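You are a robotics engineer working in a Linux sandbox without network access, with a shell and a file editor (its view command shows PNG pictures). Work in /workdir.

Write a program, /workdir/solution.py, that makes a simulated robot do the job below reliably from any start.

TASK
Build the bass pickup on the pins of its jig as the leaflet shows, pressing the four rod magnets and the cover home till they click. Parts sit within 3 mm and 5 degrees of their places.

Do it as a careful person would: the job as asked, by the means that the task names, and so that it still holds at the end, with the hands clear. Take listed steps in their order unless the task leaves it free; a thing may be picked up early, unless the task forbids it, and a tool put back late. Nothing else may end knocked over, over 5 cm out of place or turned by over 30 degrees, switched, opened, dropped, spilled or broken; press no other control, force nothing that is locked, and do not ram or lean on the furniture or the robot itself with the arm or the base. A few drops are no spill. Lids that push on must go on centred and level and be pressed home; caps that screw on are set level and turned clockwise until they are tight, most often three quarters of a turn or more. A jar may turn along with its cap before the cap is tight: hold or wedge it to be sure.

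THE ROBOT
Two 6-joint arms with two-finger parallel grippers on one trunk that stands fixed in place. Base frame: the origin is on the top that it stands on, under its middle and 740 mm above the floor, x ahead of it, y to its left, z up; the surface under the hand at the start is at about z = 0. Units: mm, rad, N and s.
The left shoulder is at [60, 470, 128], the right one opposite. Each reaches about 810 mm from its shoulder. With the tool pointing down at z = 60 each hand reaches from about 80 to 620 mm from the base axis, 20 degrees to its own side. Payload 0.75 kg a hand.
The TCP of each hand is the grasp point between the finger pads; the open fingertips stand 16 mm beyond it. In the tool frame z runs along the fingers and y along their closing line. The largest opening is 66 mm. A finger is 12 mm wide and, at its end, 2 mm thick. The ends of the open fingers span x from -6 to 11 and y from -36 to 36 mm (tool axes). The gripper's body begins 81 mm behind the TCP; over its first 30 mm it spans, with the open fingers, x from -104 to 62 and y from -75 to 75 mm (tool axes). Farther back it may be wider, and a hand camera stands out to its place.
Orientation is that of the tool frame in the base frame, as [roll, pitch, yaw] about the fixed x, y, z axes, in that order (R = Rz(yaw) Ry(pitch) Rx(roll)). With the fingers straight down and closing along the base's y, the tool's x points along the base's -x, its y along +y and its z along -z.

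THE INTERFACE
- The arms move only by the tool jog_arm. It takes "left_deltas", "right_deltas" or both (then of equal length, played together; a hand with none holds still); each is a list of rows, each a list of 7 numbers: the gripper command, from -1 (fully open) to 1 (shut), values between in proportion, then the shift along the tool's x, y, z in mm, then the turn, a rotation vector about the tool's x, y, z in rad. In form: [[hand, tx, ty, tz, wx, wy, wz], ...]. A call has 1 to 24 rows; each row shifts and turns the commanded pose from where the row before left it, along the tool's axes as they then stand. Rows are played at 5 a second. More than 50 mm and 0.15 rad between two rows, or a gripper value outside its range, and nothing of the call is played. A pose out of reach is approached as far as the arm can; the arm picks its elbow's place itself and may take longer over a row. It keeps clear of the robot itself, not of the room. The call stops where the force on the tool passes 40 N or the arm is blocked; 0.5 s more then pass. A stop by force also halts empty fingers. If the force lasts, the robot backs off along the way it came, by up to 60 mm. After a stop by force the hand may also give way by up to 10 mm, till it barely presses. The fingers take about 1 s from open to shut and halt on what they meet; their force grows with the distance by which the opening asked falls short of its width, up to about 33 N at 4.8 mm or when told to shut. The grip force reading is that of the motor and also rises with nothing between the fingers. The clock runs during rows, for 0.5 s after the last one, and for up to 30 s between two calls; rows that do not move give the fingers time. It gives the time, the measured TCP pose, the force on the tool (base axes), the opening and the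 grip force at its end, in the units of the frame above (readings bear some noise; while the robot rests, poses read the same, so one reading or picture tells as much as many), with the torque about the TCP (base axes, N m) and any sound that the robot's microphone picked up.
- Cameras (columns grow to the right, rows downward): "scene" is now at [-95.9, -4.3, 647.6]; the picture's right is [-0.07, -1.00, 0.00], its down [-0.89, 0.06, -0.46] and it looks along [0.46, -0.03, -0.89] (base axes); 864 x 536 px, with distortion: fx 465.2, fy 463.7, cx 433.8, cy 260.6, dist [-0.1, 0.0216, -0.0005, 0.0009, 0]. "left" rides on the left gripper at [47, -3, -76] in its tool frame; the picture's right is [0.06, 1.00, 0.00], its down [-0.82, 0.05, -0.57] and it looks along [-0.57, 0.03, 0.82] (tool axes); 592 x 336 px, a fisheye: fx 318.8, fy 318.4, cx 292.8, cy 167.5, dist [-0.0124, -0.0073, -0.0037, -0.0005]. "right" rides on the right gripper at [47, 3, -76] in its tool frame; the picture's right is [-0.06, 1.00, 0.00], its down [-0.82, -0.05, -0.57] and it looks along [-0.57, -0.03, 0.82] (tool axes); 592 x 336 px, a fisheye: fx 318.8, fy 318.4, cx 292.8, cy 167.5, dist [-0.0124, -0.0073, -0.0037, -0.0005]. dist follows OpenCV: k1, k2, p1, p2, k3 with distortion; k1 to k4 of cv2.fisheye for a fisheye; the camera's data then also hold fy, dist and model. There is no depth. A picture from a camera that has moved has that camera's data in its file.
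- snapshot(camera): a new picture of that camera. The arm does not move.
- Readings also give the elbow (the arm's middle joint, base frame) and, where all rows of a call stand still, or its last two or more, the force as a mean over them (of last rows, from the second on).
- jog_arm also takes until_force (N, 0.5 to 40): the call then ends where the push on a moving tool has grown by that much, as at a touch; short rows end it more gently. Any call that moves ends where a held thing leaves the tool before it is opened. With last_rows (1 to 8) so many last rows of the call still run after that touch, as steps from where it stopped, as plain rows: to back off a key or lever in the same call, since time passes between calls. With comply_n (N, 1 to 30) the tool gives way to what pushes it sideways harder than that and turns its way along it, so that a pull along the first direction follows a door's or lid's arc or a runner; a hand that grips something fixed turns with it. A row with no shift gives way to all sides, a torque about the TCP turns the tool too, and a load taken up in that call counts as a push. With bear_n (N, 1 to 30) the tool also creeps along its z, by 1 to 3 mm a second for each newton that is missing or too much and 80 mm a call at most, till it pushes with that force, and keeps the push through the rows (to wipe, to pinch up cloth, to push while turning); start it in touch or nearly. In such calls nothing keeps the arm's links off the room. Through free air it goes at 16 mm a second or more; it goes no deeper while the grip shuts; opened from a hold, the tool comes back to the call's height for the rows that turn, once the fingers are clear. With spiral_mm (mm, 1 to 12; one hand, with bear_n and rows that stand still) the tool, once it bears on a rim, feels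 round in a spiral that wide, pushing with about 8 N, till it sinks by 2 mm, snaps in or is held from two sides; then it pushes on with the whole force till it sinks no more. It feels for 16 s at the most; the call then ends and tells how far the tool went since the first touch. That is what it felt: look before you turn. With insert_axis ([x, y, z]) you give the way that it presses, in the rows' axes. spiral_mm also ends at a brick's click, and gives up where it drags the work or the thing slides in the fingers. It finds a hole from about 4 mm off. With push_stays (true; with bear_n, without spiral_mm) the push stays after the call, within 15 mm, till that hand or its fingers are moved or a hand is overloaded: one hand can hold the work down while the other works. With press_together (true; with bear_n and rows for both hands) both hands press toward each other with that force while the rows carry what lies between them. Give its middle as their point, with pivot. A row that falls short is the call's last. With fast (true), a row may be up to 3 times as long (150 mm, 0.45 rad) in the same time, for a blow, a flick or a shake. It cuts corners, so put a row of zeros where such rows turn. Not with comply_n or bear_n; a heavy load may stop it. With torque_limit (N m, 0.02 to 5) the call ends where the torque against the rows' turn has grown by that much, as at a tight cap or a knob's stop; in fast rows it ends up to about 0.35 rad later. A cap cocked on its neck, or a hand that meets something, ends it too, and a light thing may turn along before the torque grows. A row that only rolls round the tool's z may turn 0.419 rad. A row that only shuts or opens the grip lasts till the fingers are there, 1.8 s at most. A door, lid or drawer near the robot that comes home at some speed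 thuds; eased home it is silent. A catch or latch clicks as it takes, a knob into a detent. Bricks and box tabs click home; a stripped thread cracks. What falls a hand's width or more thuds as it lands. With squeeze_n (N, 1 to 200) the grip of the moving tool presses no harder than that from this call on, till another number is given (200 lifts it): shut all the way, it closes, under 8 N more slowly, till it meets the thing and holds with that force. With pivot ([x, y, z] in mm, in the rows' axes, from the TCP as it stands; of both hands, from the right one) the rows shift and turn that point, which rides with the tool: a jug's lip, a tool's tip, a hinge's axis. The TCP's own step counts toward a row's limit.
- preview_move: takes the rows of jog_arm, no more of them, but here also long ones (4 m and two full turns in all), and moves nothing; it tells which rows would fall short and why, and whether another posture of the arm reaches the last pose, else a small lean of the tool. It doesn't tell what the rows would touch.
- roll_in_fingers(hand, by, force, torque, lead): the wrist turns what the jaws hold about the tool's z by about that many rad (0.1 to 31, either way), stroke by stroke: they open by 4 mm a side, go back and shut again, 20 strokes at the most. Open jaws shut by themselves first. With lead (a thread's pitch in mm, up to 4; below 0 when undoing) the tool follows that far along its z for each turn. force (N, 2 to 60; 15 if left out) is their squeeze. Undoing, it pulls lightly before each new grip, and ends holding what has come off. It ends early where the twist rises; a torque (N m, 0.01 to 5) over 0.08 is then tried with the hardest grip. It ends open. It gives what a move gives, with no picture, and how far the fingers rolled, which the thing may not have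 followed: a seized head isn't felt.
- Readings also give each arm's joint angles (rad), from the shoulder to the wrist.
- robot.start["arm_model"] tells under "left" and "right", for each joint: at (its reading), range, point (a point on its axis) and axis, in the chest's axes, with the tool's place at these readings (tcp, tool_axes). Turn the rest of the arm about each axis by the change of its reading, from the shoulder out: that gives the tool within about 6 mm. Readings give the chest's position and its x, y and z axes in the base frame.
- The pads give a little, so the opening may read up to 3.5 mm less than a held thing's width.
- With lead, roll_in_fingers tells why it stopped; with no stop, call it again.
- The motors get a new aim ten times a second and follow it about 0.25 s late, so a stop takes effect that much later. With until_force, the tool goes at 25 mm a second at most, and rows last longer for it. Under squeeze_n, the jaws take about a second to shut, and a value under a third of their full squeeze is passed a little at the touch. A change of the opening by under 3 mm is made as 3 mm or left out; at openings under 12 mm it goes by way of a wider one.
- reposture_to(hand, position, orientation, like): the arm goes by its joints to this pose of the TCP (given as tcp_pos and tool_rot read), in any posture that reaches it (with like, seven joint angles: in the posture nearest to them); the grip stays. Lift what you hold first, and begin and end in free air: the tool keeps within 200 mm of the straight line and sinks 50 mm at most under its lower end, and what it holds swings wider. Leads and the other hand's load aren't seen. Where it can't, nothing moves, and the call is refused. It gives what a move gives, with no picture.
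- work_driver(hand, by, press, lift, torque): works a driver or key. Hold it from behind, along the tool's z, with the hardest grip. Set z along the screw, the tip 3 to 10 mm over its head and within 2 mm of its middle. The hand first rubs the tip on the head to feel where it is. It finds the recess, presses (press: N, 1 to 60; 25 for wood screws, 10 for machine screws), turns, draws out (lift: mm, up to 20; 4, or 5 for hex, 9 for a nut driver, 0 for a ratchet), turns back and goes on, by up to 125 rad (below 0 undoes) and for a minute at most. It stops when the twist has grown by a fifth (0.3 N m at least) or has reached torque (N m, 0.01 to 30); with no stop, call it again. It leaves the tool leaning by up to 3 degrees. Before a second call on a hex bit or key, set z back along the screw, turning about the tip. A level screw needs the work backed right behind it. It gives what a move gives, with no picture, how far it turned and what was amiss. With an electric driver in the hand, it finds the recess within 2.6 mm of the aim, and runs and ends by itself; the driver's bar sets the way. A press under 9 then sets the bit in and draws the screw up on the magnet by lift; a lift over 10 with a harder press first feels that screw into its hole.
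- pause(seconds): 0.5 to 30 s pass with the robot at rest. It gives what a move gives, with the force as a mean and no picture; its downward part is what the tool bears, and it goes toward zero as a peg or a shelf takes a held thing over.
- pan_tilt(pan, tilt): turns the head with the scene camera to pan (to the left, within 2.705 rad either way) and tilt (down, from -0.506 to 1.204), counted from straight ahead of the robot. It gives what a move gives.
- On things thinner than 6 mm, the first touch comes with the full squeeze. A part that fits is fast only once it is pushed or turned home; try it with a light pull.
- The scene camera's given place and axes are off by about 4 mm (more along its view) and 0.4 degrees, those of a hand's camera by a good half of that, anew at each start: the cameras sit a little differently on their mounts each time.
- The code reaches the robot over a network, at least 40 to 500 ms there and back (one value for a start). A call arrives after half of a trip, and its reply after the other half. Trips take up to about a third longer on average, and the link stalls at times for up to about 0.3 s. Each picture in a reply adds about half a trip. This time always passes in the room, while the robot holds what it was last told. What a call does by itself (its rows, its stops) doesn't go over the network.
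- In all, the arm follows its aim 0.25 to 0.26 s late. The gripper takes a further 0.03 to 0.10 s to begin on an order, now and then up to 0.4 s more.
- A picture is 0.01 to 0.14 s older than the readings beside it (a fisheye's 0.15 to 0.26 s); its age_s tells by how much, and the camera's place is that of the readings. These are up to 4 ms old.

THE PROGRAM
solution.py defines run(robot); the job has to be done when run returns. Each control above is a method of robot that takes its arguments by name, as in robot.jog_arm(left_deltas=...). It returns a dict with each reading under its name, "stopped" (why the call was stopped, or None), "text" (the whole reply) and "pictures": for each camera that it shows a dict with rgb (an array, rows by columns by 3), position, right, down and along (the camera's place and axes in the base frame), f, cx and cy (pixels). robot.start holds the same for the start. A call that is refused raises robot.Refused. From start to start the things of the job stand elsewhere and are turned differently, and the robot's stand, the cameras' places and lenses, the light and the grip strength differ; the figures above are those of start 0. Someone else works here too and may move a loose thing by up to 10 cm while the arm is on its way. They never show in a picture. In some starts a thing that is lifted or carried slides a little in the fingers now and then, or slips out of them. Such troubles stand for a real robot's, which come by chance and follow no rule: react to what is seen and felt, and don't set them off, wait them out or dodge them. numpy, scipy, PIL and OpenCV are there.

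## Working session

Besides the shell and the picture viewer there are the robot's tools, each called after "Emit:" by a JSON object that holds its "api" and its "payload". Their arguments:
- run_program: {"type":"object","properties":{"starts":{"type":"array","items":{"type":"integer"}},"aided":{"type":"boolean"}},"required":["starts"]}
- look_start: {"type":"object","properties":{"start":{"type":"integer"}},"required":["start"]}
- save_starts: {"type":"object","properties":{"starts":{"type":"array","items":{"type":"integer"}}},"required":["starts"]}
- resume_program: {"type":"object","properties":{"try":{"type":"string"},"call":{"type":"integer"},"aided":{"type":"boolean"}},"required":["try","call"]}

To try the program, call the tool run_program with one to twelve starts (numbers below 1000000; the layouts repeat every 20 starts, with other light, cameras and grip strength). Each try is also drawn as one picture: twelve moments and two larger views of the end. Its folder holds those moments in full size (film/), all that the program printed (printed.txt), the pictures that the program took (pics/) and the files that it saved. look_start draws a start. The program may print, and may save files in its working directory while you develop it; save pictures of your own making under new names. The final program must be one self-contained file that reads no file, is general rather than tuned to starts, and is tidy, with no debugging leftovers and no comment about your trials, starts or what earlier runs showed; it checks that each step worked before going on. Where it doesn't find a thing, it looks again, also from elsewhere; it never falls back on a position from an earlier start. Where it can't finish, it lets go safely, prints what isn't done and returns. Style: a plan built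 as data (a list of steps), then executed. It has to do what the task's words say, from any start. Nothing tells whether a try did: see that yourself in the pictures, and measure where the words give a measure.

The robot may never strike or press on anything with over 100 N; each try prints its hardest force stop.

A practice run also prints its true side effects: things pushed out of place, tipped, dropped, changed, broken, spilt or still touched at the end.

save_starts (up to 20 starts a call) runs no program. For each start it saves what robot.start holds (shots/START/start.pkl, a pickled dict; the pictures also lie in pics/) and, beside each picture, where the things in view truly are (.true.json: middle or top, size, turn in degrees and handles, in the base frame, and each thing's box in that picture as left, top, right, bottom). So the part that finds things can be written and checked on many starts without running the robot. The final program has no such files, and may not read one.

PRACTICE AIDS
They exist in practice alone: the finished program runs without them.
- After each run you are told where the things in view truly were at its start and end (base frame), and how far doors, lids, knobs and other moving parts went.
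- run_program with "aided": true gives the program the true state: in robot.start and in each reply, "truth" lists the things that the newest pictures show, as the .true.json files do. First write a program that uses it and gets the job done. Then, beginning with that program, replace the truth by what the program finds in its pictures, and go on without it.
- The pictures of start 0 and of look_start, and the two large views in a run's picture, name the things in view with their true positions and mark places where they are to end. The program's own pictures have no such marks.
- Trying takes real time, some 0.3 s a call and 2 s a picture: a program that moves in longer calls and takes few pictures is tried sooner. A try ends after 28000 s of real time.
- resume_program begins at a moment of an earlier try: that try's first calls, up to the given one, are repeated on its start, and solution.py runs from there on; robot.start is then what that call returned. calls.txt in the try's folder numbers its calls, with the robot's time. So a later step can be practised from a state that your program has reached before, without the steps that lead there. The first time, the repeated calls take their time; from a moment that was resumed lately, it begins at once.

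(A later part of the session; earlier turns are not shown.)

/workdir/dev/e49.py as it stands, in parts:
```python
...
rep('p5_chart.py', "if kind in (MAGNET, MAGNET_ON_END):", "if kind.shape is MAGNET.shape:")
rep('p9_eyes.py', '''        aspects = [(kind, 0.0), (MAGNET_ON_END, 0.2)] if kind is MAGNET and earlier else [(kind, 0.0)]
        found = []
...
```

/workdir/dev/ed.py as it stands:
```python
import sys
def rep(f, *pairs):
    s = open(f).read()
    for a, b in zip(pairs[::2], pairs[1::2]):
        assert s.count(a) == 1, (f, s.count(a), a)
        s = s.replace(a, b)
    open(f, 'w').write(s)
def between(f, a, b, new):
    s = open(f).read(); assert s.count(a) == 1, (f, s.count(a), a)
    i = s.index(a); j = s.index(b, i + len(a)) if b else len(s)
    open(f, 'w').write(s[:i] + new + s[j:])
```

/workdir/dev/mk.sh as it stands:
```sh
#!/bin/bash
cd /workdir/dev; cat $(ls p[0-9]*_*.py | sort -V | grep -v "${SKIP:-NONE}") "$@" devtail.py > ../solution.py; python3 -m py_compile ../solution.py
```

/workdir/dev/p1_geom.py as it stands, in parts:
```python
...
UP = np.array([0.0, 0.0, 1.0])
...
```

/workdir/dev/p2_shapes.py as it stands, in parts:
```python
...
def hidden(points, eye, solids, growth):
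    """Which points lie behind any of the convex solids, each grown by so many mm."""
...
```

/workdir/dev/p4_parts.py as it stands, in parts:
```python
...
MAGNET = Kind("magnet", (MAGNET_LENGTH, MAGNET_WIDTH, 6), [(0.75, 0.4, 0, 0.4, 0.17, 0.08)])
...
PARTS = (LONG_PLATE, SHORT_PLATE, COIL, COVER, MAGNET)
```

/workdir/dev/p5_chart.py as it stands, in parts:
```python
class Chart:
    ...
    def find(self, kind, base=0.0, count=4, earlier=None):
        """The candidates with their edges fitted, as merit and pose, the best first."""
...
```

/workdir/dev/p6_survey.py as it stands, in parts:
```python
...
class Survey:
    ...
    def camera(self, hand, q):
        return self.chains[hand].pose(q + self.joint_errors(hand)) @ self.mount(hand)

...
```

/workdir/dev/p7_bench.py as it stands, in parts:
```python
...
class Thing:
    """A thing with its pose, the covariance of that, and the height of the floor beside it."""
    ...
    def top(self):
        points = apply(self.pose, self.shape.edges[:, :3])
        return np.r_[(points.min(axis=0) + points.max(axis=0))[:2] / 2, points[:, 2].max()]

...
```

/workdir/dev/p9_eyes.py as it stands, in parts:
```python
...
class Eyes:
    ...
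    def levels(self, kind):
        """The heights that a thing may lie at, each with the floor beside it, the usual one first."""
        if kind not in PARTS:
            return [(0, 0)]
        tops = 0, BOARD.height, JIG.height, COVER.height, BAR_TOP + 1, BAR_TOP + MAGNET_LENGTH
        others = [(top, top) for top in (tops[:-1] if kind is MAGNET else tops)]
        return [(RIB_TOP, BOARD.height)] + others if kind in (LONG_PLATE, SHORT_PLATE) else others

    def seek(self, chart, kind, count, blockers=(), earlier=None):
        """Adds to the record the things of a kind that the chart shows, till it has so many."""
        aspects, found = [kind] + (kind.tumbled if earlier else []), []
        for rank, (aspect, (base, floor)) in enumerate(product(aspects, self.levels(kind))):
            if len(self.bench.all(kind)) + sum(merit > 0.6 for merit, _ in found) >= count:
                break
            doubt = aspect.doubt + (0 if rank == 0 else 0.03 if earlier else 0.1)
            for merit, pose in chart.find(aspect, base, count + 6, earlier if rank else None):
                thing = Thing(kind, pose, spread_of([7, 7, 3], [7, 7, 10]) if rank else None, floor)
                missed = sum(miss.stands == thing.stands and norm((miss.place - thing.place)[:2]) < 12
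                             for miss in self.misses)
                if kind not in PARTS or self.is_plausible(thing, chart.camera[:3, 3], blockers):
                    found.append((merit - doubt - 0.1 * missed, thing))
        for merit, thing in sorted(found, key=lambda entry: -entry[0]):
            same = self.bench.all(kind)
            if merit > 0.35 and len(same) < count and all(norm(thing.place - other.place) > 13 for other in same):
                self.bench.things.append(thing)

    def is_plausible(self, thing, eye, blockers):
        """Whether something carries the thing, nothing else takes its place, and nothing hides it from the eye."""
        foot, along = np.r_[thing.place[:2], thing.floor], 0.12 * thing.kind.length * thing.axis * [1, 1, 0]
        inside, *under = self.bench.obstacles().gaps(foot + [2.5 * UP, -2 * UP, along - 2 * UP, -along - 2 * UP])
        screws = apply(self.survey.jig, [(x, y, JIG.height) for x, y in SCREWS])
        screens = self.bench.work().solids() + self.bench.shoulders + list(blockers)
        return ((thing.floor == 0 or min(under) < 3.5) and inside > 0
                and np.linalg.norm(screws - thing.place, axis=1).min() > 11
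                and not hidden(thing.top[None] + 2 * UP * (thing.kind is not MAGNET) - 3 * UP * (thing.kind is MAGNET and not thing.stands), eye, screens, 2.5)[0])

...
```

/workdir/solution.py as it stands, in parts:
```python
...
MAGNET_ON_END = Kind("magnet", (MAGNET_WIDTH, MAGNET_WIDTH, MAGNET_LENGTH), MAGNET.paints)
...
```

```bash
cd /workdir/dev; cat p10_grasp.py
```

```text
# ---------------------------------------------------------------- grasps

HOVER = 45.0
TOPPLE = 115 * DEG


def tips_at(point, heading, lean):
    """The tool's pose that has the lowest part of the fingertips at a point."""
    rotation = tool_axes(heading, lean)
    corners = np.array([[x, 0, FINGERTIP] for x in TIP_CORNERS]) @ rotation.T
    share = 0.5 + 0.5 * np.clip(lean / (25 * DEG), -1, 1)
    tip = share * corners[0] + (1 - share) * corners[1]
    return frame(point - np.r_[tip[:2], corners[:, 2].min()], rotation)


class Grasp(namedtuple("Grasp", "arm heading lean roll along gap endwise topples")):
    """A way to take a thing: the tool's heading, lean and roll, how far from the middle, the jaws' spare room,
    whether they close on its ends, and whether it is taken in order to turn it over."""

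    def span(self, kind):
        return kind.length if self.endwise else kind.width

    def tool(self, thing):
        if thing.stands:
            lying = Thing(MAGNET, MAGNET.lying)
            return flat(*thing.place, self.heading) @ inverse(self.toward(lying).hold(lying))
        heading = self.heading + wrap(thing.heading + self.endwise * np.pi / 2 - self.heading, np.pi)
        ahead, bite = about_z(heading)[:, 0], bite_of(thing)
        if self.roll:
            bite = min(bite, 1.5) + ((self.span(thing.kind) + self.gap) / 2 + 2) * abs(np.sin(self.roll))
        point = thing.place + self.along * ahead + (bite - thing.kind.lying[2, 3]) * UP
        return frame(point, turn(self.roll * ahead)) @ tips_at(np.zeros(3), heading, self.lean)

    def hold(self, thing):
        return upright_hold(thing.kind, inverse(self.tool(thing)) @ thing.pose)

    def toward(self, thing):
        """The same hold on the thing as it lies elsewhere."""
        return self._replace(heading=thing.heading + self.endwise * np.pi / 2, gap=8 if self.roll else 14)

    def release(self, laid):
        """The tool's pose for letting the thing go as laid; or, to turn it, on one end and about to topple there."""
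        tool = self.toward(laid).tool(laid)
        if not self.topples:
            return tool
        way = -np.sign(self.lean) * laid.axis
        end = laid.place + way * laid.kind.length / 2 + laid.kind.height * UP
        return frame(laid.place - way * laid.kind.length / 2, turn(TOPPLE * np.cross(UP, way))) @ shifted(tool, -end)

    def cost_at(self, tool, kind, obstacles):
        poses = [shifted(tool, 3 * UP), backed_off(tool, HOVER)]
        return strain(self.arm, poses, self.span(kind) + self.gap, obstacles, -4) + (14 - self.gap) / 20

    def cost(self, thing, obstacles):
        return self.cost_at(self.tool(thing), thing.kind, obstacles)

    def release_cost(self, laid, obstacles):
        return self.toward(laid).cost_at(self.release(laid), laid.kind, obstacles)


def bite_of(thing):
    """How far over the thing's foot the fingertips are to be."""
    on_ribs = thing.place[2] - thing.kind.lying[2, 3] > thing.floor + 5
    return thing.kind.bite if on_ribs else max(thing.kind.bite, 0.0)


def squared(kind, hold):
    """A thing's pose in the tool's axes once the jaws have centred it and turned it in line."""
    axis = hold[:3, 2 if kind is MAGNET else 0]
    return frame(hold[:3, 3] * [1, 0, 1], turn(np.cross(axis, unit(axis * [1, 0, 1]))) @ hold[:3, :3])


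def upright_hold(kind, hold):
    """A held thing's pose in the tool's axes, turned so that its top is up and its x toward the heading."""
    if kind is MAGNET:
        top = hold[:3, 2] * np.sign(hold[:3, 2] @ [1, 0, -1])
        ahead = unit(np.cross([0, 1, 0], top))
    else:
        top, ahead = hold[:3, 2], hold[:3, 0] * -np.sign(hold[0, 0])
    return frame(hold[:3, 3], np.array([ahead, np.cross(top, ahead), top]).T)


def strain(arm, poses, opening, obstacles, least_room=0.0):
    """What it costs the arm to take the poses; infinite where it cannot."""
    cost = 0.0
    for pose in poses:
        q = arm.angles(pose)
        if arm.chain.slack(q) < 0.04:
            return np.inf
        room = obstacles.room(arm.balls(q, opening))
        if room < least_room:
            return np.inf
        cramp = max(0, 1 - room / 2) ** 2 + max(0, q[2] - 2.4)
        cost = max(cost, 0.08 / (arm.chain.slack(q) + 0.02) + abs(q[3]) / 4 + cramp)
    return cost


Move = namedtuple("Move", "cost thing grasp goal")


def cheapest(options):
    """The possible options, each with its cost in first place, in the order of their costs."""
    return sorted((option for option in options if option[0] < np.inf), key=lambda option: option[0])


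class Planner:
    """Chooses who takes which thing, how, and whether it first has to be laid down somewhere handier."""

    FLAT_LEANS = (0, 10, -10, 20, -20, 30, -30, 40, -40, 50, -50)
    MAGNET_LEANS = (-40, -45, -35, -50)

    def __init__(self, arms, bench):
        self.arms, self.bench = arms, bench
        self.tried = []

    def staleness(self, grasp, thing):
        """A cost for a grasp like those that have been tried on the thing before, to no avail."""
        return sum(0.3 + 0.5 * (abs(wrap(old.heading - grasp.heading)) < 0.5) + 0.3 * (old.lean == grasp.lean)
                   for old, place in self.tried if old.arm is grasp.arm and norm(place - thing.place) < 12)

    def fitted(self, grasp, thing, obstacles, to_seat):
        """The cost and the grasp with the opening and the place along the thing that suit its neighbours best."""
        best = np.inf, grasp
        shifts = (0,) if to_seat and thing.kind is MAGNET else (0, -4, 4)
        for shift, gap in product(shifts, (8, 4) if grasp.roll else (14, 8, 4)):
            option = grasp._replace(along=grasp.along + shift, gap=gap)
            if abs(option.along) <= max(6, (thing.kind.length - thing.kind.width) / 2):
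                cost = option.cost(thing, obstacles) + abs(shift) / 20
                best = min(best, (cost, option), key=lambda entry: entry[0])
                if grasp.arm.angles(option.tool(thing)) is None or cost < 1:
                    break
        return best

    def grasps(self, thing, to_seat):
        """The grasps that suit a thing where it lies, each with its cost."""
        if thing.on_edge:
            return
        quarters, leans, rolls, alongs = (0, 2), self.FLAT_LEANS, (0,), (0,)
        if thing.stands:
            quarters, leans, alongs = np.arange(0, 4, 0.3), self.MAGNET_LEANS, (-6,)
        elif to_seat and thing.kind is MAGNET:
            leans, alongs = self.MAGNET_LEANS, (-6,)
        elif not to_seat:
            rolls = (0, -12, 12) if thing.kind.height > 4 else rolls
            quarters, alongs = (range(4), alongs) if thing.kind is MAGNET else (quarters, (0, -20, 20))
        obstacles = self.bench.obstacles(thing)
        for arm, quarter, lean, roll, along in product(self.arms, quarters, leans, rolls, alongs):
            endwise = quarter % 2 == 1 and not thing.stands
            grasp = Grasp(arm, thing.heading + quarter * np.pi / 2, lean * DEG, roll * DEG, along, 14, endwise, False)
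            cost, grasp = self.fitted(grasp, thing, obstacles, to_seat)
            if cost < np.inf and not (roll and grasp.endwise):
                cost += abs(lean - leans[0]) * DEG + abs(roll) / 15 + abs(along - alongs[0]) / 20
                yield cost + 0.5 * grasp.endwise + self.staleness(grasp, thing), grasp

    def toppling_grasps(self, thing):
        """The grasps that lean so far as to stand the thing on its other end, each with its cost."""
        obstacles = self.bench.obstacles(thing)
        for arm, about, lean in product(self.arms, (0, np.pi), (-50, -45, 35, 42)):
            grasp = Grasp(arm, thing.heading + about, lean * DEG, 0, 24 * np.sign(lean), 14, False, True)
            cost, grasp = self.fitted(grasp, thing, obstacles, False)
            yield cost + self.staleness(grasp, thing), grasp

    def seating(self, thing, grasp, seat):
        """The cheapest turn of the seat for a grasp, as cost and pose on the jig."""
        hold, obstacles, options = grasp.hold(thing), self.bench.obstacles(thing), []
        for yaw in np.arange(0, 360, 15 if thing.kind is MAGNET else 180) * DEG:
            goal = seat @ flat(0, 0, 0, yaw)
            tool = self.bench.survey.jig @ goal @ inverse(hold)
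            poses = [shifted(tool, UP), shifted(tool, HOVER * UP), backed_off(tool, HOVER)]
            cost = strain(grasp.arm, poses, thing.kind.width + (0 if thing.kind is MAGNET else 6), obstacles)
            options.append((cost + 0.4 * abs(np.sin(yaw)), goal))
        return min(options, key=lambda option: option[0])

    def direct_moves(self, things, seat, seatings):
        """The ways to bring one of the things straight to the seat, the cheapest first."""
        moves = []
        for thing in things:
            for cost, grasp in self.grasps(thing, True):
                key = grasp.arm, grasp.lean
                if key not in seatings:
                    seatings[key] = self.seating(thing, grasp, seat)
                moves.append(Move(cost + seatings[key][0], thing, grasp, seatings[key][1]))
        return cheapest(moves)

    def free_spots(self, thing):
        """Places on the mat with room for the thing and the hand, the roomiest first."""
        grid = np.array(list(product(range(200, 441, 30), range(-300, 301, 30), [6.0])))
        room = Obstacles(self.bench.solids(thing) + self.bench.robot_solids).gaps(grid) - thing.kind.length / 2
        merit = np.minimum(room, 50) - 0.1 * np.linalg.norm(grid - self.bench.survey.jig[:3, 3], axis=1)
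        return [grid[i, :2] for i in np.argsort(-merit) if room[i] > 12]

    def layings(self, thing):
        """The thing as it might lie at free spots, for each heading of the hand."""
        return [Thing(thing.kind, flat(*spot, 0, heading) @ thing.kind.lying)
                for spot in self.free_spots(thing)[:24:2] for heading in np.arange(0, 360, 30) * DEG]

    def staging_moves(self, things, seat):
        """The ways to lay one of the things down where it can be taken to the seat, the cheapest first."""
        moves, seatings = [], {}
        for thing in things:
            onward = {laid: self.direct_moves([laid], seat, seatings) for laid in self.layings(thing)}
            obstacles = self.bench.obstacles(thing)
            for cost, grasp in cheapest(self.grasps(thing, False))[:14]:
                options = [Move(cost + grasp.release_cost(laid, obstacles) + 2 * ways[0].cost, thing, grasp, laid)
                           for laid, ways in onward.items() if ways]
                moves += cheapest(options)[:2]
        return cheapest(moves)

    def turning_moves(self, thing):
        """The ways to topple the thing onto its other face, then those to lay it where that can be done."""
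        obstacles, layings = self.bench.obstacles(thing), self.layings(thing)
        for grasps in (self.toppling_grasps(thing), self.grasps(thing, False)):
            moves = []
            for cost, grasp in cheapest(grasps)[:8]:
                moves += cheapest(Move(cost + grasp.release_cost(laid, obstacles), thing, grasp, laid)
                                  for laid in layings if grasp.topples or cheapest(self.toppling_grasps(laid)))[:3]
            yield from cheapest(moves)

    def moves(self, things, seat):
        """The easy direct moves, then the hard ones and those by way of a handier place."""
        if things[0].kind in self.bench.upturned:
            yield from self.turning_moves(things[0])
            return
        direct = self.direct_moves(things, seat, {})
        yield from [move for move in direct if move.cost < 2.2]
        hard = [move._replace(cost=2 * move.cost) for move in direct if move.cost >= 2.2]
        yield from cheapest(hard + self.staging_moves(things, seat))

    def destination(self, move):
        """The tool's pose at the end of a move."""
        if isinstance(move.goal, Thing):
            return move.grasp.release(move.goal)
        return self.bench.survey.jig @ move.goal @ inverse(move.grasp.hold(move.thing))

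    def refuge(self, arm):
        """A pose of the tool that lays its load on the mat as it was taken up."""
        obstacles = self.bench.obstacles()
        grasp = arm.grasp._replace(topples=False)
        return grasp.release(min(self.layings(arm.load), key=lambda laid: grasp.release_cost(laid, obstacles)))

    def way_out(self, thing):
        """The shift over the bench that takes a thing farthest from all else, and tips it if it is on edge."""
        angles = (90, 270) if thing.on_edge else range(0, 360, 15)
        shifts = [40 * about_z(thing.heading + angle * DEG)[:, 0] for angle in angles]
        obstacles, points = Obstacles(self.bench.solids(thing)), apply(thing.pose, thing.shape.edges[::5, :3])
        return max(shifts, key=lambda shift: np.minimum(obstacles.gaps(points + shift + 4 * UP), 25).mean())

    def pressings(self, point, heading, opening, thing):
        """Arms with poses that put their fingertips on a point of a thing, the easiest and most upright first."""
        obstacles, options = self.bench.obstacles(thing), []
        for arm, about, lean in product(self.arms, (0, np.pi), (0, 15, -15, 30, -30)):
            tool = tips_at(point, heading + about, lean * DEG)
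            cost = strain(arm, [shifted(tool, 5 * UP), shifted(tool, HOVER * UP)], opening, obstacles)
            options.append((cost + abs(lean) / 15, arm, tool))
        return cheapest(options)
```

```bash
cd /workdir/dev; cat p11_job.py
```

```text
# ---------------------------------------------------------------- the job

class Go(namedtuple("Go", "out aside spiral")):
    """One go at a seat: how far the aim is off it, and the width of the spiral in which it is felt for, if it is.

    The usual aim is a little short, as a tool that begins to bear down strays away from the shoulder."""

    def aim(self, arm, tool):
        return shifted(tool, self.out * arm.outward + self.aside * np.cross(UP, arm.outward))


class Guide(namedtuple("Guide", "entry caught free goes")):
    """The heights over a seat at which its guides meet the part, hold it, and can be left to lead it home."""


class Step(namedtuple("Step", "name kind along height guide push clicks")):
    """A part, its seat on the jig, how it is led there, and the push that it takes."""

    @property
    def seat(self):
        return flat(self.along, 0, self.height, 0)


BY_FEEL = [Go(-0.6, 0, spiral) for spiral in (2, 2.5, 3, 3.5)]
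BY_SIGHT = [Go(out, aside, 0) for out, aside in ((-0.5, 0), (-0.5, 0), (-0.6, -0.6), (-0.6, 0.6), (-1.3, 0), (0.2, 0),
                                                 (-1.2, -1), (-1.2, 1), (-0.5, 0))] + BY_FEEL[:2]

PLAN = [
    Step("long plate onto the pins", LONG_PLATE, 0, BAR_TOP, Guide(8, 5, 2.5, BY_FEEL), 6, False),
    *[Step(f"magnet {number} pressed into the long plate", MAGNET, hole, BAR_TOP + MAGNET_LENGTH / 2,
           Guide(2, 0, 0, BY_FEEL[:2]), 9, True) for number, hole in enumerate(reversed(HOLES), 1)],
    Step("coil round the magnets", COIL, 0, BAR_TOP + 2, Guide(17, 13, 5, BY_SIGHT), 5, False),
    Step("short plate onto the magnets", SHORT_PLATE, 0, BAR_TOP + 13, Guide(6, 0, 5.85, BY_SIGHT), 5, False),
    Step("cover pressed on", COVER, 0, BAR_TOP + 2, Guide(13, 0, 8, BY_SIGHT), 28, True),
]

Offer = namedtuple("Offer", "arm goal snaps pops")


class Builder:
    """Carries out the steps of a plan."""

    ATTEMPTS, PRESSES = 20, 3
    SEARCH_POSTURES = np.array([[1.15, 0.1, 1.45, 0, 1.6, 0], [0.8, 0.25, 1.2, 0, 1.8, 0], [0.6, -0.2, 1.8, 0, 1.6, 0]])

    def __init__(self, robot):
        self.survey = Survey(robot.start)
        self.bench = Bench(self.survey)
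        self.eyes = Eyes(robot, self.bench)
        self.arms = [Arm(robot, hand, self.bench) for hand in HANDS]
        self.planner = Planner(self.arms, self.bench)
        self.offer = None
        self.unheard = 0

    def wanted(self, steps):
        kinds = [LEAFLET, BOARD, RACK] + sorted((step.kind for step in steps), key=PARTS.index)
        return {kind: kinds.count(kind) for kind in kinds}

    def prepare(self, steps):
        """Finds the jig and the things, and learns how far off each hand's readings are."""
        for arm in self.arms:
            arm.park()
        self.eyes.find_jig()
        self.eyes.look_over(self.wanted(steps))
        for arm in self.arms:
            self.calibrate(arm)
            arm.park()

    def lookouts(self, arm, room):
        """The motors' angles for views of the jig from all sides, with so much room round the hand."""
        obstacles = self.bench.obstacles()
        for heading, lean in product(range(0, 360, 30), (-35, -15, 0, 20, 42)):
            rotation = tool_axes(heading * DEG, lean * DEG)
            for distance in (86, 106, 126):
                q = arm.angles(frame(self.survey.jig[:3, 3] + 25 * UP - rotation @ [-15, 0, distance], rotation))
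                if arm.chain.slack(q) > 0.1 and obstacles.room(arm.balls(q, WIDEST)) > room:
                    yield (heading, lean), q
                    break

    def calibrate(self, arm):
        """Looks at the jig from where the most is to be learnt, till four looks have fitted."""
        used, good = set(), 0
        for count in range(10):
            here = arm.chain.joints(arm.command)

            def worth(lookout):
                (_, lean), q = lookout
                gain = np.linalg.slogdet(self.survey.doubt(self.survey.expect(arm.hand, q)[1]))[1]
                return (gain if good else -abs(lean) * DEG) - 0.15 * np.abs(q - here).max()
            for name, q in sorted(self.lookouts(arm, 24 if good else 32), key=worth, reverse=True):
                way = name not in used and arm.way_to(q)
                used.add(name)
                if way:
                    arm.follow(way + way[-1:])
                    good += self.eyes.sight_jig(arm, max(0.72 - 0.06 * (count - good), 0.5))
                    break
            if good == 4:
                return
        raise Trouble(f"the {arm.hand} hand does not make out the jig")

    def search(self, kind):
        """Looks for a part that the head does not see from the hands, high over the bench."""
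        for arm, posture in product(self.arms, self.SEARCH_POSTURES):
            way = not self.bench.all(kind) and arm.way_to(posture)
            if way:
                arm.follow(way + way[-1:])
                self.eyes.look_for(arm, kind)
                arm.park()

    def choose(self, things, step):
        """The cheapest move of one of the things toward a step that the robot agrees to, and the way to its start."""
        ways = {}
        for move in islice(self.planner.moves(things, step.seat), 60):
            arm, tool, end = move.grasp.arm, move.grasp.tool(move.thing), self.planner.destination(move)
            if move.grasp not in ways:
                reached = [arm.as_read(pose) for pose in (backed_off(tool, HOVER), shifted(tool, 3 * UP))]
                ways[move.grasp] = arm.allows(reached) and arm.way_to(arm.chain.joints(reached[0]))
            if ways[move.grasp] and arm.allows([arm.as_read(shifted(end, lift * UP)) for lift in (HOVER, 3)]):
                return move, ways[move.grasp]
        return None, None

    def spot(self, arm, thing):
        """Looks at a loose thing from the hand, and raises Trouble if it is not there as expected."""
        view, expected = arm.look(), Thing(thing.kind, thing.pose)
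        if not self.eyes.sight(arm, thing, view, self.bench.solids(thing)) or self.bench.is_built(thing):
            self.eyes.misses.append(expected)
            self.bench.things.remove(thing)
            raise Trouble(f"the {thing.kind.name} is not where it was")
        return view

    def fetch(self, move, way):
        """Takes the thing and lifts it."""
        thing, grasp, arm = move.thing, move.grasp, move.grasp.arm
        planned = grasp.cost(thing, self.bench.obstacles(thing))
        arm.follow(way)
        view = self.spot(arm, thing)
        if thing.kind is COVER and self.eyes.sight_upturned(arm, thing, view) != (COVER in self.bench.upturned):
            self.bench.upturned ^= {COVER}
            raise Trouble("the cover is the other way up")
        for other in self.bench.things:
            if other is not thing and other.kind is not LEAFLET and other.gap(thing.place) < thing.kind.length / 2 + 15:
                self.eyes.sight(arm, other, view, self.bench.solids(other))
        cost, grasp = self.planner.fitted(grasp, thing, self.bench.obstacles(thing), not isinstance(move.goal, Thing))
        if cost > planned + 2:
            raise Trouble(f"the hand has less room at the {thing.kind.name} than it seemed")
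        span = grasp.span(thing.kind)
        arm.asked = span + grasp.gap
        arm.go(backed_off(grasp.tool(thing), 22))
        self.spot(arm, thing)
        tool = grasp.tool(thing)
        if bite_of(thing) == 0 and not thing.stands:
            arm.touch(tool, gate=12 if grasp.gap < 14 else 4, aim=0.6 if grasp.gap < 14 else 1.0, beyond=4)
        else:
            arm.steer(tool, unit(tool[:3, 3] - backed_off(tool, 1)[:3, 3]), 0.7, 0.5, 7)
        thing.spread = thing.spread + spread_of([0.7, 0.7, 0], [0, 0, 1])
        self.eyes.sight(arm, thing, arm.look(), self.bench.solids(thing))
        miss = offset(arm.pose, grasp.tool(thing))
        if miss[2] > 5.5 or norm(miss[:2]) > 5:
            raise Trouble(f"the fingers did not get round the {thing.kind.name}")
        arm.grip(0, 8)
        if not span - 4 < arm.opening < span + 1.5:
            raise Trouble(f"the fingers did not close on the {thing.kind.name}")
        self.bench.things.remove(thing)
        hold = inverse(arm.pose) @ thing.pose
        hold = hold if grasp.endwise else squared(thing.kind, hold)
        arm.take(Thing(thing.kind, hold, spread_of(1.5, [0.5, 2, 0.5])), grasp)
        arm.go(shifted(arm.pose, 50 * UP), 0.5)
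        return grasp

    def lay_down(self, arm, tool):
        """Sets the load on the mat with the tool at about the given pose."""
        arm.travel(shifted(tool, HOVER * UP))
        arm.go(shifted(tool, 14 * UP))
        arm.touch(tool, gate=0, aim=3, beyond=8)
        arm.let_go()

    def aim(self, arm, work, goal):
        """Looks at the load and the jig; gives the tool's pose that has the load at its goal on the jig."""
        view = arm.look()
        self.eyes.sight_load(arm, view)
        self.eyes.sight(arm, work, view)
        return work.pose @ goal @ inverse(upright_hold(arm.load.kind, arm.load.pose))

    def seat(self, step, arm, goal):
        """Brings the load into its seat's guides, and raises Trouble if it will not go in."""
        work, entry = self.bench.work(), step.guide.entry
        self.eyes.sight_load(arm, arm.look())
        tool = work.pose @ goal @ inverse(upright_hold(step.kind, arm.load.pose))
        self.offer = Offer(arm, goal, self.bench.snaps, self.bench.pops)
        arm.travel(shifted(tool, (entry + 32) * UP))
        for go in step.guide.goes:
            tool = self.aim(arm, work, goal)
            arm.go(shifted(tool, (entry + 16) * UP))
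            arm.go(shifted(tool, (entry + 8) * UP))
            if (self.plug if step.kind is MAGNET else self.insert)(step, arm, work, goal, go):
                return
            arm.rise(tool[2, 3] + entry + 4 - arm.pose[2, 3])
        raise Trouble(f"the {step.kind.name} does not go into its seat")

    def has_clicked(self):
        return self.bench.snaps > self.offer.snaps

    def plug(self, step, arm, work, goal, go):
        """One go at a magnet's hole; tells whether the magnet clicked home.

        A click between two calls is not heard, so the last of the way is left to a single call."""
        tool, entry = self.aim(arm, work, goal), step.guide.entry
        arm.touch(go.aim(arm, tool), gate=entry + 2.2, beyond=-entry - 1)
        if offset(arm.pose, tool)[2] < entry + 6 and not self.has_clicked():
            arm.feel_in(go.spiral, step.push)
        return self.has_clicked()

    def insert(self, step, arm, work, goal, go):
        """One go at the seat from just over it: by sight, then by feel; tells whether the load can be let go."""
        guide, force = step.guide, min(step.push, 9)
        arm.touch(go.aim(arm, self.aim(arm, work, goal)), gate=guide.entry + 2.2, beyond=-0.8)
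        felt, pushes = False, 0
        while not (step.clicks and self.has_clicked()):
            miss = offset(arm.pose, self.aim(arm, work, goal))
            highest = miss[2] + max(norm(miss[3:5]) - DEG, 0) * step.kind.length / 2
            if highest < guide.free + bool(pushes) and norm(miss[:2]) < 2.5:
                break
            stuck = miss[2] > guide.caught + 2 * felt
            if pushes == 3 or stuck and (felt or not go.spiral) or norm(miss[:2]) > 3 or miss[2] > guide.entry + 4:
                return False
            if stuck:
                arm.feel_in(go.spiral, force)
                felt = True
            else:
                arm.push(force + 3 * pushes)
                pushes += 1
        return True

    def sight_offer(self, step):
        """The pose of the part in its seat's guides as seen from where a hand is or from elsewhere, or None."""
        arm = next((arm for arm in self.arms if not arm.parked), self.offer.arm)
        seat = step.kind, self.offer.goal, step.guide.entry
        pose = None if arm.parked else self.eyes.sight_seated(arm, *seat)
        if pose is None:
            lookouts = [q for (_, lean), q in self.lookouts(arm, 20) if lean >= 0]
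            for q in sorted(lookouts, key=lambda q: norm(q - arm.chain.joints(arm.command)))[2:12:3]:
                way = pose is None and arm.way_to(q)
                if way:
                    arm.asked = WIDEST
                    arm.follow(way + way[-1:])
                    pose = self.eyes.sight_seated(arm, *seat)
        return pose

    def check(self, step):
        """Presses on the part that was left in the guides till it is home; tells whether it is, and records it."""
        goal = self.offer.goal
        for presses in range(self.PRESSES + 1):
            pose = self.sight_offer(step)
            if step.clicks and self.has_clicked():
                home = pose is not None or self.bench.pops == self.offer.pops
            else:
                home = pose is not None and is_near(pose, goal) and (not step.clicks or presses == self.PRESSES)
            if home or pose is None or presses == self.PRESSES:
                break
            if not self.press(Thing(step.kind, goal), step.push + 2 * presses, max(offset(pose, goal)[2], 0)):
                break
        if home:
            play = offset(pose, goal) * [1, 1, 0, 0, 0, 1] if step.kind is COIL else np.zeros(6)
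            self.bench.built.append(Thing(step.kind, nudged(goal, play)))
            self.unheard += step.clicks and not self.has_clicked()
        self.offer = None
        return home

    def reach_over(self, point, heading, opening, thing=None):
        """Brings a hand over a point; gives its arm and the pose that has its fingertips on the point."""
        for _, arm, tool in self.planner.pressings(point, heading, opening, thing):
            way = arm.way_to(arm.angles(shifted(tool, HOVER * UP)))
            if way:
                arm.follow(way)
                return arm, tool
        raise Trouble("neither hand can get at the part")

    def draw_out(self, thing):
        """Drags a thing that no hand can take flat into the open, with the fingertips on its top."""
        shift, top = self.planner.way_out(thing), thing.top
        arm, tool = self.reach_over(top, np.arctan2(shift[1], shift[0]), 0, thing)
        self.spot(arm, thing)
        tool = shifted(tool, thing.top - top)
        arm.grip(0, 7)
        arm.go(shifted(tool, 12 * UP))
        arm.touch(tool, gate=4, aim=1)
        arm.drag(shift, 4)
        arm.go(shifted(arm.pose, HOVER * UP), 0.5)

    def press(self, part, force, proud=0.0):
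        """Presses on a part in its seat and tells whether it was felt there.

        The fingertips are shut for a magnet, and astride the magnets' row for the other parts."""
        self.clear_hands()
        jig = self.survey.jig
        top, heading, opening = (MAGNET_LENGTH / 2, np.pi / 2, 0) if part.kind is MAGNET else (part.kind.height, 0, 17)
        arm, tool = self.reach_over(apply(jig, part.place + top * UP), yaw_of(jig) + heading, opening)
        work = self.bench.work()
        self.eyes.sight(arm, work, arm.look(), moved_solids(part.solids(), shifted(jig, proud * UP)))
        tool = work.pose @ inverse(jig) @ tool
        arm.grip(opening, 7)
        arm.go(shifted(tool, (proud + 12) * UP))
        arm.touch(tool, gate=proud + 4, aim=0.8)
        arm.push(min(force, 30))
        felt = offset(arm.pose, tool)[2] > -5
        arm.go(shifted(arm.pose, HOVER * UP), 0.5)
        arm.grip(WIDEST, 6)
        return felt

    def mend(self):
        """Presses on the parts that click, till as many as have come loose are heard to go home again."""
        clicking = [(step, part) for step, part in zip(PLAN, self.bench.built) if step.clicks]

        def lacking():
            return len(clicking) - (self.bench.snaps - self.bench.pops) - self.unheard
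        for more, (step, part) in product((3, 8), sorted(clicking[::-1], key=lambda entry: entry[0].push)):
            if lacking() > 0:
                self.press(part, step.push + more)
        if lacking() > 0:
            print("a part was pressed again and again, but its click was not heard")
            self.unheard += lacking()

    def attempt(self, steps):
        """Moves one thing toward the first of the steps; tells whether that step is done."""
        step = steps[0]
        if self.offer:
            return self.check(step)
        self.eyes.look_over(self.wanted(steps), step.kind)
        self.search(step.kind)
        things = self.bench.all(step.kind)
        things = [thing for thing in things if thing.floor > BAR_TOP] or things
        if not things:
            raise Trouble(f"no {step.kind.name} is to be seen")
        move, way = self.choose(things, step)
        if not move:
            self.draw_out(things[0])
            return False
        self.planner.tried.append((move.grasp, move.thing.place))
        grasp = self.fetch(move, way)
        if isinstance(move.goal, Thing):
            self.lay_down(grasp.arm, grasp.release(move.goal))
            if grasp.topples:
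                self.bench.upturned.remove(step.kind)
            self.bench.things.append(move.goal)
            return False
        self.seat(step, grasp.arm, move.goal)
        grasp.arm.let_go()
        return self.check(step)

    def clear_hands(self):
        """Lays down what the hands still hold, and parks them."""
        for arm in self.arms:
            if not arm.parked:
                if arm.load:
                    with suppress(Trouble):
                        arm.rise(15)
                        arm.go(shifted(arm.pose, 30 * UP), 0.5)
                    self.lay_down(arm, self.planner.refuge(arm))
                    self.offer = None
                elif arm.pose[2, 3] < 75:
                    arm.let_go()
                arm.asked = WIDEST
                arm.park()

    def carry_out(self, steps):
        """Does the first of the steps, and raises Trouble if it cannot."""
        done, trouble = False, None
        for _ in range(self.ATTEMPTS):
            try:
                self.clear_hands()
                if not self.offer:
                    self.mend()
                    self.clear_hands()
                if done:
                    return
                done = self.attempt(steps)
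            except Trouble as error:
                trouble = error
                print(f"{steps[0].name}: {error}")
        raise Trouble(f"gave up after {self.ATTEMPTS} attempts ({trouble})")

    def give_up(self):
        """Leaves the hands empty and clear; what cannot be carried to the mat is set down where it is."""
        with suppress(Trouble):
            self.clear_hands()
        for arm in self.arms:
            try:
                if arm.load:
                    arm.push(3)
                    arm.let_go()
                arm.park()
            except Trouble as error:
                print(f"the {arm.hand} hand is not clear: {error}")


def run(robot):
    builder, steps = Builder(robot), list(PLAN)
    try:
        builder.prepare(steps)
        while steps:
            builder.carry_out(steps)
            print("done:", steps.pop(0).name)
    except Exception as error:
        print(f"stopped: {error}; not done: {', '.join(step.name for step in steps)}")
        builder.give_up()
```

```bash
cd /workdir/dev; cat devtail.py; cat t76.py; cat t53.py
```

```text
import pickle, time as _time, os
np.set_printoptions(precision=1, suppress=True, linewidth=200)
LOG = []
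import builtins, traceback
OUT = open('out.txt', 'w', buffering=1)
REC = [None]
def print(*a, **k): builtins.print(*a, file=OUT, **k)
TAG = ['']; DEAF = [False]; MISS = [False]
DROP = [None, None, None]; JIGAT = [None]
START = int(os.getcwd().split('start')[-1].strip('/') or 0) if 'start' in os.getcwd() else 0
RND = np.random.default_rng(START); DROPPED = []
def arm_drop(arm, load, grasp):
    DROP[0] = None; JIGAT[0] = arm.survey.jig[:3, 3]; which = START // 1000
    kinds = {1: PARTS, 2: (LONG_PLATE,), 3: (MAGNET,), 4: (COIL, SHORT_PLATE, COVER)}.get(which, ())
    if load.kind in kinds and DROPPED.count(load.kind) < (2 if load.kind is MAGNET or which == 2 else 1) and RND.random() < (0.5 if which == 1 else 0.8):
        DROPPED.append(load.kind); DROP[0] = arm.hand, REC[0].time + RND.uniform(1, 22), grasp.span(load.kind); DROP[2] = load.kind
class Recorder:
    def __init__(s, robot): s._r = robot; s.start = robot.start; s.Refused = robot.Refused; s.n = 0; s.time = 0; s.truth = None; s.keys = set(robot.start) | {'stopped', 'taken', 'stops so far', 'hardest press of base, trunk or arm so far', 'left_mean force', 'right_mean force'} | {h + " joints allow a turn about the tool's z of" for h in HANDS}
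    def __getattr__(s, name):
        def call(**kw):
            drop = False
            if name == 'jog_arm' and DROP[0] and DROP[0][0] + '_deltas' in kw and 'bear_n' not in kw:
                hand, t, span = DROP[0]; rows = kw[hand + '_deltas']; k = int((t - s.time) * 5)
                if k < len(rows) + 2:
                    rows = rows[:max(k, 1)]; g = 1 - 2 * (span + 6) / 66
                    kw = {hand + '_deltas': rows[:15] + [[g] + [0] * 6] * 4 + [[1] + [0] * 6] * 5} if len(rows) <= 15 else kw
                    drop = len(rows) <= 15
            r = getattr(s._r, name)(**kw); s.n += 1; s.time = r.get('time', s.time)
            if drop:
                DROP[0] = None; r = dict(r, stopped='forced drop'); DROP[1] = s.n
            if DROP[1] and name == 'snapshot' and kw['camera'] == 'scene' and r.get('truth'):
                DROP[1] = None; print('LANDED #%d' % s.n, *['%s %s t%s y%s' % (t['name'][:5], t['centre'], t.get('tilt'), t.get('yaw')) for t in r['truth'] if t['name'].split()[-1] in DROP[2].name and t['centre'][2] != 40 and norm((t['centre'] - JIGAT[0])[:2]) < 130 and not (DROP[2].name[:4] in ('long', 'shor') and t['name'][:4] != DROP[2].name[:4])], 'jig', JIGAT[0].round())
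            if DEAF[0] and 'snap' in str(r.get('heard')):
                DEAF[0] = False; r = dict(r, heard='(deaf)')
                if 'spiral_mm' in kw: r['stopped'] = r['stopped']
            if r.get('truth'): s.truth = r['truth']
            LOG.append(dict(n=s.n, name=name, tag=TAG[0], kw=kw, r={k: v for k, v in r.items() if k != 'pictures'}, pics=r.get('pictures')))
            heard = {k[-(12 if 'touch' in k else 45):]: v for k, v in r.items() if k not in s.keys and not k.startswith('stopped in')} if name != 'preview_move' else None
            if heard or r.get('stopped') and 'until_force' not in kw: print('    #%d' % s.n, str(r.get('stopped') or '').split('hand): ')[-1][:40 if 'sank' not in str(r.get('stopped')) else 7], heard)
            return r
        return call
_locate = View.locate
_count = [0]
MATCH = [0]
def locate(s, shape, prior, spread, blockers=(), *a, **k):
    fit = _locate(s, shape, prior, spread, blockers, *a, **k); MATCH[0] = fit.match
    if s.fisheye:
        if not hasattr(s, 'im'):
            s.n = REC[0].n; s.k = 0; s.file = 'o%04d_%s.jpg' % (s.n, TAG[0].replace(' ', '_'))
            s.im = cv2.resize(s.rgb[:, 96:496, ::-1].astype(np.uint8), None, fx=2, fy=2, interpolation=cv2.INTER_CUBIC)
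        c = [(0, 255, 0), (255, 0, 255), (0, 255, 255), (255, 255, 0)][s.k % 4]
        for p in s.contour(shape, fit.pose, blockers)[1]:
            cv2.circle(s.im, tuple(int(x) for x in ((p - [96, 0] + 0.5) * 2 - 0.5) * 16), 12, c, -1, cv2.LINE_AA, 4)
        cv2.putText(s.im, '%d m%.2f s%.0f' % (s.n, fit.match, fit.support), (4, 18 + 20 * s.k), 0, 0.6, c, 2, cv2.LINE_AA); s.k += 1
        os.makedirs('o', exist_ok=True); cv2.imwrite('o/' + s.file, s.im, [1, 92])
    return fit
View.locate = locate
def dg(step): return step * [1, 1, 1, 1 / DEG, 1 / DEG, 1 / DEG]
def trace(cls, name, after, before=None, tag=None):
    f = getattr(cls, name)
    def g(*a, **k):
        if tag: TAG[0] = tag
        n0 = REC[0].n; b = before(*a, **k) if before else None
        r = f(*a, **k)
        t = after(r, b, REC[0].n - n0, *a, **k) if after else None
        if t: print(t)
        return r
    setattr(cls, name, g)
CAL = []
trace(Eyes, 'sight_jig', lambda r, b, n, *a: CAL.append('%.2f' % MATCH[0]))
trace(Builder, 'calibrate', lambda r, b, n, s, arm: 'cal %s %s %s' % (arm.hand, ' '.join(CAL), s.survey.errors[12 * HANDS.index(arm.hand):][:12] * np.r_[np.ones(6) / DEG, 1, 1, 1, np.ones(3) / DEG]), lambda *a: CAL.clear(), 'cal')
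trace(Builder, 'choose', lambda r, b, n, s, things, step: 'NO MOVE for %s' % [t.place.round() for t in things] if not r[0] else '#%d %s %s %s h%.0f l%.0f r%.1f a%.0f g%d e%d cost %.1f at %s' % (REC[0].n, 'STAGE' if isinstance(r[0].goal, Thing) else 'SEAT', step.kind.name, r[0].grasp.arm.hand, r[0].grasp.heading / DEG % 360, r[0].grasp.lean / DEG, *r[0].grasp[3:], r[0].cost, r[0].thing.place.round()), None, 'plan')
trace(Builder, 'fetch', lambda r, b, n, *a: None, None, 'pick')
trace(Builder, 'seat', None, None, 'seat')
trace(Builder, 'check', None, None, 'check')
trace(Builder, 'press', None, lambda s, part, f, *a: print('  PRESS', part.kind.name, f), 'press')
trace(Builder, 'lay_down', None, None, 'lay')
trace(Eyes, 'sight', lambda r, b, n, s, arm, t, *a: '  s #%d %s m%.2f %s' % (REC[0].n, t.kind.name[:6], MATCH[0], dg(offset(t.pose, b))[[0, 1, 2, 5]]) if t.kind is not JIG or not r else None, lambda s, arm, t, *a: t.pose)
LM = [0]
trace(Eyes, 'sight_load', lambda r, b, n, s, arm, v: LM.__setitem__(0, 'm%.2f slid %s' % (MATCH[0], dg(offset(arm.load.pose, b))[[0, 1, 2, 4]])) or (None if norm(offset(arm.load.pose, b)[:3]) < 1.5 else '  l #%d %s' % (REC[0].n, LM[0])), lambda s, arm, v: arm.load.pose)
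def rel(arm, tool): 
    h = upright_hold(arm.load.kind, arm.load.pose) if arm.load else np.eye(4)
    return dg(offset(inverse(tool @ h) @ arm.pose @ h, np.eye(4)))
trace(Builder, 'aim', lambda r, b, n, s, arm, work, goal: '  a #%d %s %s jig m%.2f %s' % (REC[0].n, rel(arm, r), LM[0], MATCH[0], offset(work.pose, s.survey.jig)[:3]))
trace(Arm, 'touch', lambda r, b, n, arm, goal, **k: '  t %s %d %s F%s' % (r, n, rel(arm, goal), arm.force))
trace(Arm, 'steer', lambda r, b, n, arm, goal, *a: '  t %s %d %s' % (r, n, rel(arm, goal)))
trace(Eyes, 'sight_seated', lambda r, b, n, *a: '  c %s' % (r is not None and dg(offset(r, a[3]))))
trace(Arm, 'push', lambda r, b, n, arm, f: '  p %d F%s' % (f, arm.force))
trace(Arm, 'take', lambda r, b, n, arm, load, span: '  g %.1f %s' % (arm.opening, load.place), arm_drop)
trace(Arm, 'let_go', None, lambda arm: DROP.__setitem__(0, None))
_aim = Builder.aim; _plug = Builder.plug
def aim(s, arm, work, goal):
    tool = _aim(s, arm, work, goal)
    if MISS[0]:
        MISS[0] = False; a = RND.uniform(0, 7); tool = shifted(tool, 5.5 * np.array([np.cos(a), np.sin(a), 0]))
    return tool
PLUGGED = []
def plug(s, *a):
    if START // 1000 == 5 and len(s.bench.built) not in PLUGGED:
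        PLUGGED.append(len(s.bench.built)); MISS[0] = True; print('FORCED')
    return _plug(s, *a)
Builder.aim = aim; Builder.plug = plug
_seat = Builder.seat
def seat(s, step, arm, goal):
    which = START // 1000; kinds = {7: (MAGNET,), 8: (LONG_PLATE, COIL, SHORT_PLATE, COVER)}.get(which, ())
    if step.kind in kinds and DROPPED.count(step.name) < 1:
        DROPPED.append(step.name)
        s.offer = Offer(arm, goal, s.bench.snaps, s.bench.pops)
        tool = s.bench.work().pose @ goal @ inverse(upright_hold(step.kind, arm.load.pose))
        a, r = RND.uniform(0, 7), RND.uniform(3, 30); h = step.guide.entry + RND.uniform(15, 40)
        if RND.random() < 0.25: r, h = RND.uniform(4, 9), step.guide.entry + RND.uniform(3, 12)
        arm.travel(nudged(tool, np.r_[r * np.cos(a), r * np.sin(a), h, 0, 0, RND.normal() * 0.01 * r]))
        arm.load = None; arm.grip(arm.opening + 8, 4); arm.grip(66, 6); DROP[1] = REC[0].n; DROP[2] = step.kind; JIGAT[0] = s.survey.jig[:3, 3]
        raise Trouble('FORCED DROP r%.0f h%.0f' % (r, h))
    return _seat(s, step, arm, goal)
Builder.seat = seat
trace(Builder, 'draw_out', None, lambda s, t: print('DRAW #%d' % REC[0].n, t.place.round(), s.planner.way_out(t).round()), 'draw')
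_carry_out = Builder.carry_out
def carry_out(s, steps):
    if START // 1000 in (3, 5, 6, 7) and len(steps) == 3 or START // 1000 == 2 and len(steps) == 7: raise Trouble('END OF TEST')
    return _carry_out(s, steps)
Builder.carry_out = carry_out
_give_up = Builder.give_up
def give_up(s):
    if 'Trouble:' not in traceback.format_exc(): print(traceback.format_exc())
    _give_up(s)
Builder.give_up = give_up
_run = run
def run(robot):
    robot = REC[0] = Recorder(robot)
    try: _run(robot)
    except Exception as e: print(traceback.format_exc()); builtins.print('EXC', repr(e))
    finally: pickle.dump(dict(start=robot.start, log=LOG), open('log.pkl', 'wb'))
from t53 import *
from plot import grid
ims = []
for a in sys.argv[1:]:
    run, n, k = a.split(':'); n, k = int(n), int(k)
    D = load(run); b, S, at = setup(D); b.eyes.HEAD_TURNS = b.eyes.HEAD_TURNS[:1]
    sc = [e for e, c, l in S if c == 'scene']; p0 = sc[0]['pics']['scene']['along']
    sc = [e for e in sc if norm(np.array(e['pics']['scene']['along']) - p0) < 0.02]
    e = next(e for e in sc if e['n'] >= n); ref = [x for x in sc if x['n'] < e['n']][-1]
    steps = PLAN[k:]; b.bench.built = [Thing(s.kind, s.seat) for s in PLAN[:k]]; kind = steps[0].kind
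    b.eyes.robot.pics = ref['pics']; b.eyes.look_over(b.wanted(steps)); old = b.eyes.tidy_chart
    b.eyes.robot.pics = e['pics']; b.eyes.look_over(b.wanted(steps)); ch = b.eyes.scene_chart(b.eyes.head)
    print(a, 'ref', ref['n'], 'true', [t['centre'] for t in e['r']['truth'] if kind.name[:5] in t['name'] and t['centre'][2] != 40], 'found', [(t.place.round().tolist(), t.floor, t.stands) for t in b.bench.all(kind)])
    b.bench.things = [t for t in b.bench.things if t.kind is not kind]
    for rank, (base, floor) in enumerate(b.eyes.levels(kind)):
        print('  ', base, *['%.2f%s%s' % (m, p[:2, 3].astype(int), '' if b.eyes.is_plausible(Thing(kind, p, floor=floor), ch.camera[:3, 3], ()) else 'x') for m, p in ch.find(MAGNET_ON_END if kind is MAGNET else kind, base, 10, old) if m > 0.4][:5])
    i, j = (b.survey.jig[:2, 3] / 2 + [0, 300]).astype(int); cut = lambda a: cv2.resize(a[i + 35:i - 35:-1, j + 50:j - 50:-1], None, fx=3, fy=3, interpolation=cv2.INTER_NEAREST)
    ims += [cut(ch.colours(37)[0][..., ::-1].clip(0, 255).astype(np.uint8))] + [cut(np.dstack([np.uint8(255 * ch.likeness(kind.paints, 37, old))] * 3))]
grid(ims, 4, '/workdir/v/a.png')
from lib import *
class Fk:
    Refused = Exception
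    def __init__(s, start): s.start = start
    def snapshot(s, camera): return {'pictures': s.pics}
    def pan_tilt(s, **k): pass
    def pause(s, **k): pass
def setup(D):
    R = Fk(D['start']); b = Builder(R); S = list(snaps(D))
    R.pics = [e for e, c, l in S if c == 'scene'][0]['pics']; b.eyes.find_jig()
    def at(e, c, l):
        arm = b.arms[HANDS.index(c)]; R.pics = e['pics']; arm.reply = l; arm.read = tool_reading(l, c); return arm
    for e, c, l in S:
        if e['tag'] == 'cal' and c != 'scene': b.eyes.sight_jig(at(e, c, l), 0.7)
    return b, S, at
if __name__ == '__main__':
  screens = SHORT_PLATE.screens
  for d in sorted(sum([glob.glob('/workdir/runs/%s*' % a) for a in sys.argv[1:]], [])):
    D = load(d.split('/')[-1]); b, S, at = setup(D)
    T = open(d + '/out.txt').read(); i = T.index('SEAT short'); T = T[i:T.index('SEAT cover') if 'SEAT cover' in T else None]
    hold = np.array(re.findall(r'-?\d+\.\d*', re.search(r'  g .*', T).group())[1:], float); lean = float(re.search(r' l(-?\d+)', T).group(1))
    ns = [int(x) for x in re.findall(r'  a #(\d+)', T)][:6]
    b.bench.built = [Thing(s.kind, s.seat) for s in PLAN[:6]]
    res = []
    for scr in (SHORT_PLATE.shape.solids, screens):
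        SHORT_PLATE.screens = scr; work = b.bench.work(); out = []
        for e, c, l in S:
            if e['n'] in ns:
                arm = at(e, c, l)
                if not out: arm.load = Thing(SHORT_PLATE, frame(hold, tool_axes(0, lean * DEG).T), spread_of(1.5, [.5, 2, .5])); b.eyes.sight_load(arm, arm.look())
                b.aim(arm, work, PLAN[6].seat)
                est = (arm.pose @ arm.load.pose)[:3, 3] - apply(work.pose, [0, 0, 43])
                tr = {t['name']: np.array(t['centre']) for t in e['r']['truth']}; tr = tr['short bobbin plate'] - np.round(b.survey.jig[:3, 3], -1) * [1, 1, 0] - [0, 0, 44]
                out.append(tr - est)
        res.append(np.array(out))
    print(d[-12:], len(ns), 'old', res[0][1:].mean(0), 'new', res[1][1:].mean(0), 'change y', (res[1] - res[0])[:, 1], flush=True)
```

```bash
cd /workdir/dev; cat > e50.py <<'EOF'
from ed import *
rep('p9_eyes.py', '''                if kind not in PARTS or self.is_plausible(thing, chart.camera[:3, 3], blockers):''',
'''                if kind not in PARTS or self.is_plausible(thing, base + aspect.height, chart.camera[:3, 3], blockers):''',
'''    def is_plausible(self, thing, eye, blockers):
        """Whether something carries the thing, nothing else takes its place, and nothing hides it from the eye."""
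''', '''    def is_plausible(self, thing, level, eye, blockers):
        """Whether something carries the thing, nothing else is in its place, and the eye sees it at that level."""
''',
'''                and not hidden(thing.top[None] + 2 * UP * (thing.kind is not MAGNET) - 3 * UP * (thing.kind is MAGNET and not thing.stands), eye, screens, 2.5)[0])''',
'''                and not hidden(foot + [max(level - thing.floor, 4) * UP], eye, screens, 2.5)[0])''')
rep('devtail.py', "r%.1f a%.0f g%d e%d cost", "r%.1f a%.0f g%d e%d t%d cost")
rep('t76.py', "b.eyes.is_plausible(Thing(kind, p, floor=floor), ch.camera[:3, 3], ())", "b.eyes.is_plausible(Thing(kind, p, floor=floor), base + asp.height, ch.camera[:3, 3], ())",
"    for rank, (base, floor) in enumerate(b.eyes.levels(kind)):", "    for rank, (asp, (base, floor)) in enumerate(product([kind] + kind.tumbled, b.eyes.levels(kind))):",
"ch.find(MAGNET_ON_END if kind is MAGNET else kind, base, 10, old) if m > 0.4]", "ch.find(asp, base, 10, old) if m > 0.25]", "t.stands)", "t.stands, t.on_edge)")
EOF
PYTHONPATH=. python3 e50.py; ./mk.sh; cat lib.py; python3 t76.py 043_start155:393:5
```

```text
import sys,glob,pickle,time,re,os
for f in sorted(glob.glob('/workdir/dev/p[0-9]*_*.py'),key=lambda f:int(re.findall(r'p(\d+)_',f)[0])): exec(compile(open(f).read(),f,'exec'))
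np.set_printoptions(precision=2, suppress=True, linewidth=200)
def dg(step): return step * [1, 1, 1, 1 / DEG, 1 / DEG, 1 / DEG]
def load(run): return pickle.load(open(sorted(glob.glob('/workdir/runs/'+run))[-1]+'/log.pkl','rb'))
def snaps(D):
    last=D['start']
    for e in D['log']:
        if e['name']=='snapshot': yield e,e['kw']['camera'],last
        elif 'left_tcp_pos' in e['r']: last=e['r']
043_start155:393:5 ref 372 true [[187.0, 27.0, 13.0]] found [([180.0, 27.0, 12.0], 0, np.False_, np.True_)]
   0 0.26[191  26]
   8 0.26[188  25]x
   11.9 0.27[186  25]x
   15 0.30[178  25]x
   31.0
   49.0
   0 0.59[180  27]
   8 0.57[177  23]x
   11.9 0.56[175  23]x
   15 0.57[173  24]x
   31.0 0.50[166  25]x
   49.0 0.45[158  23]x
```

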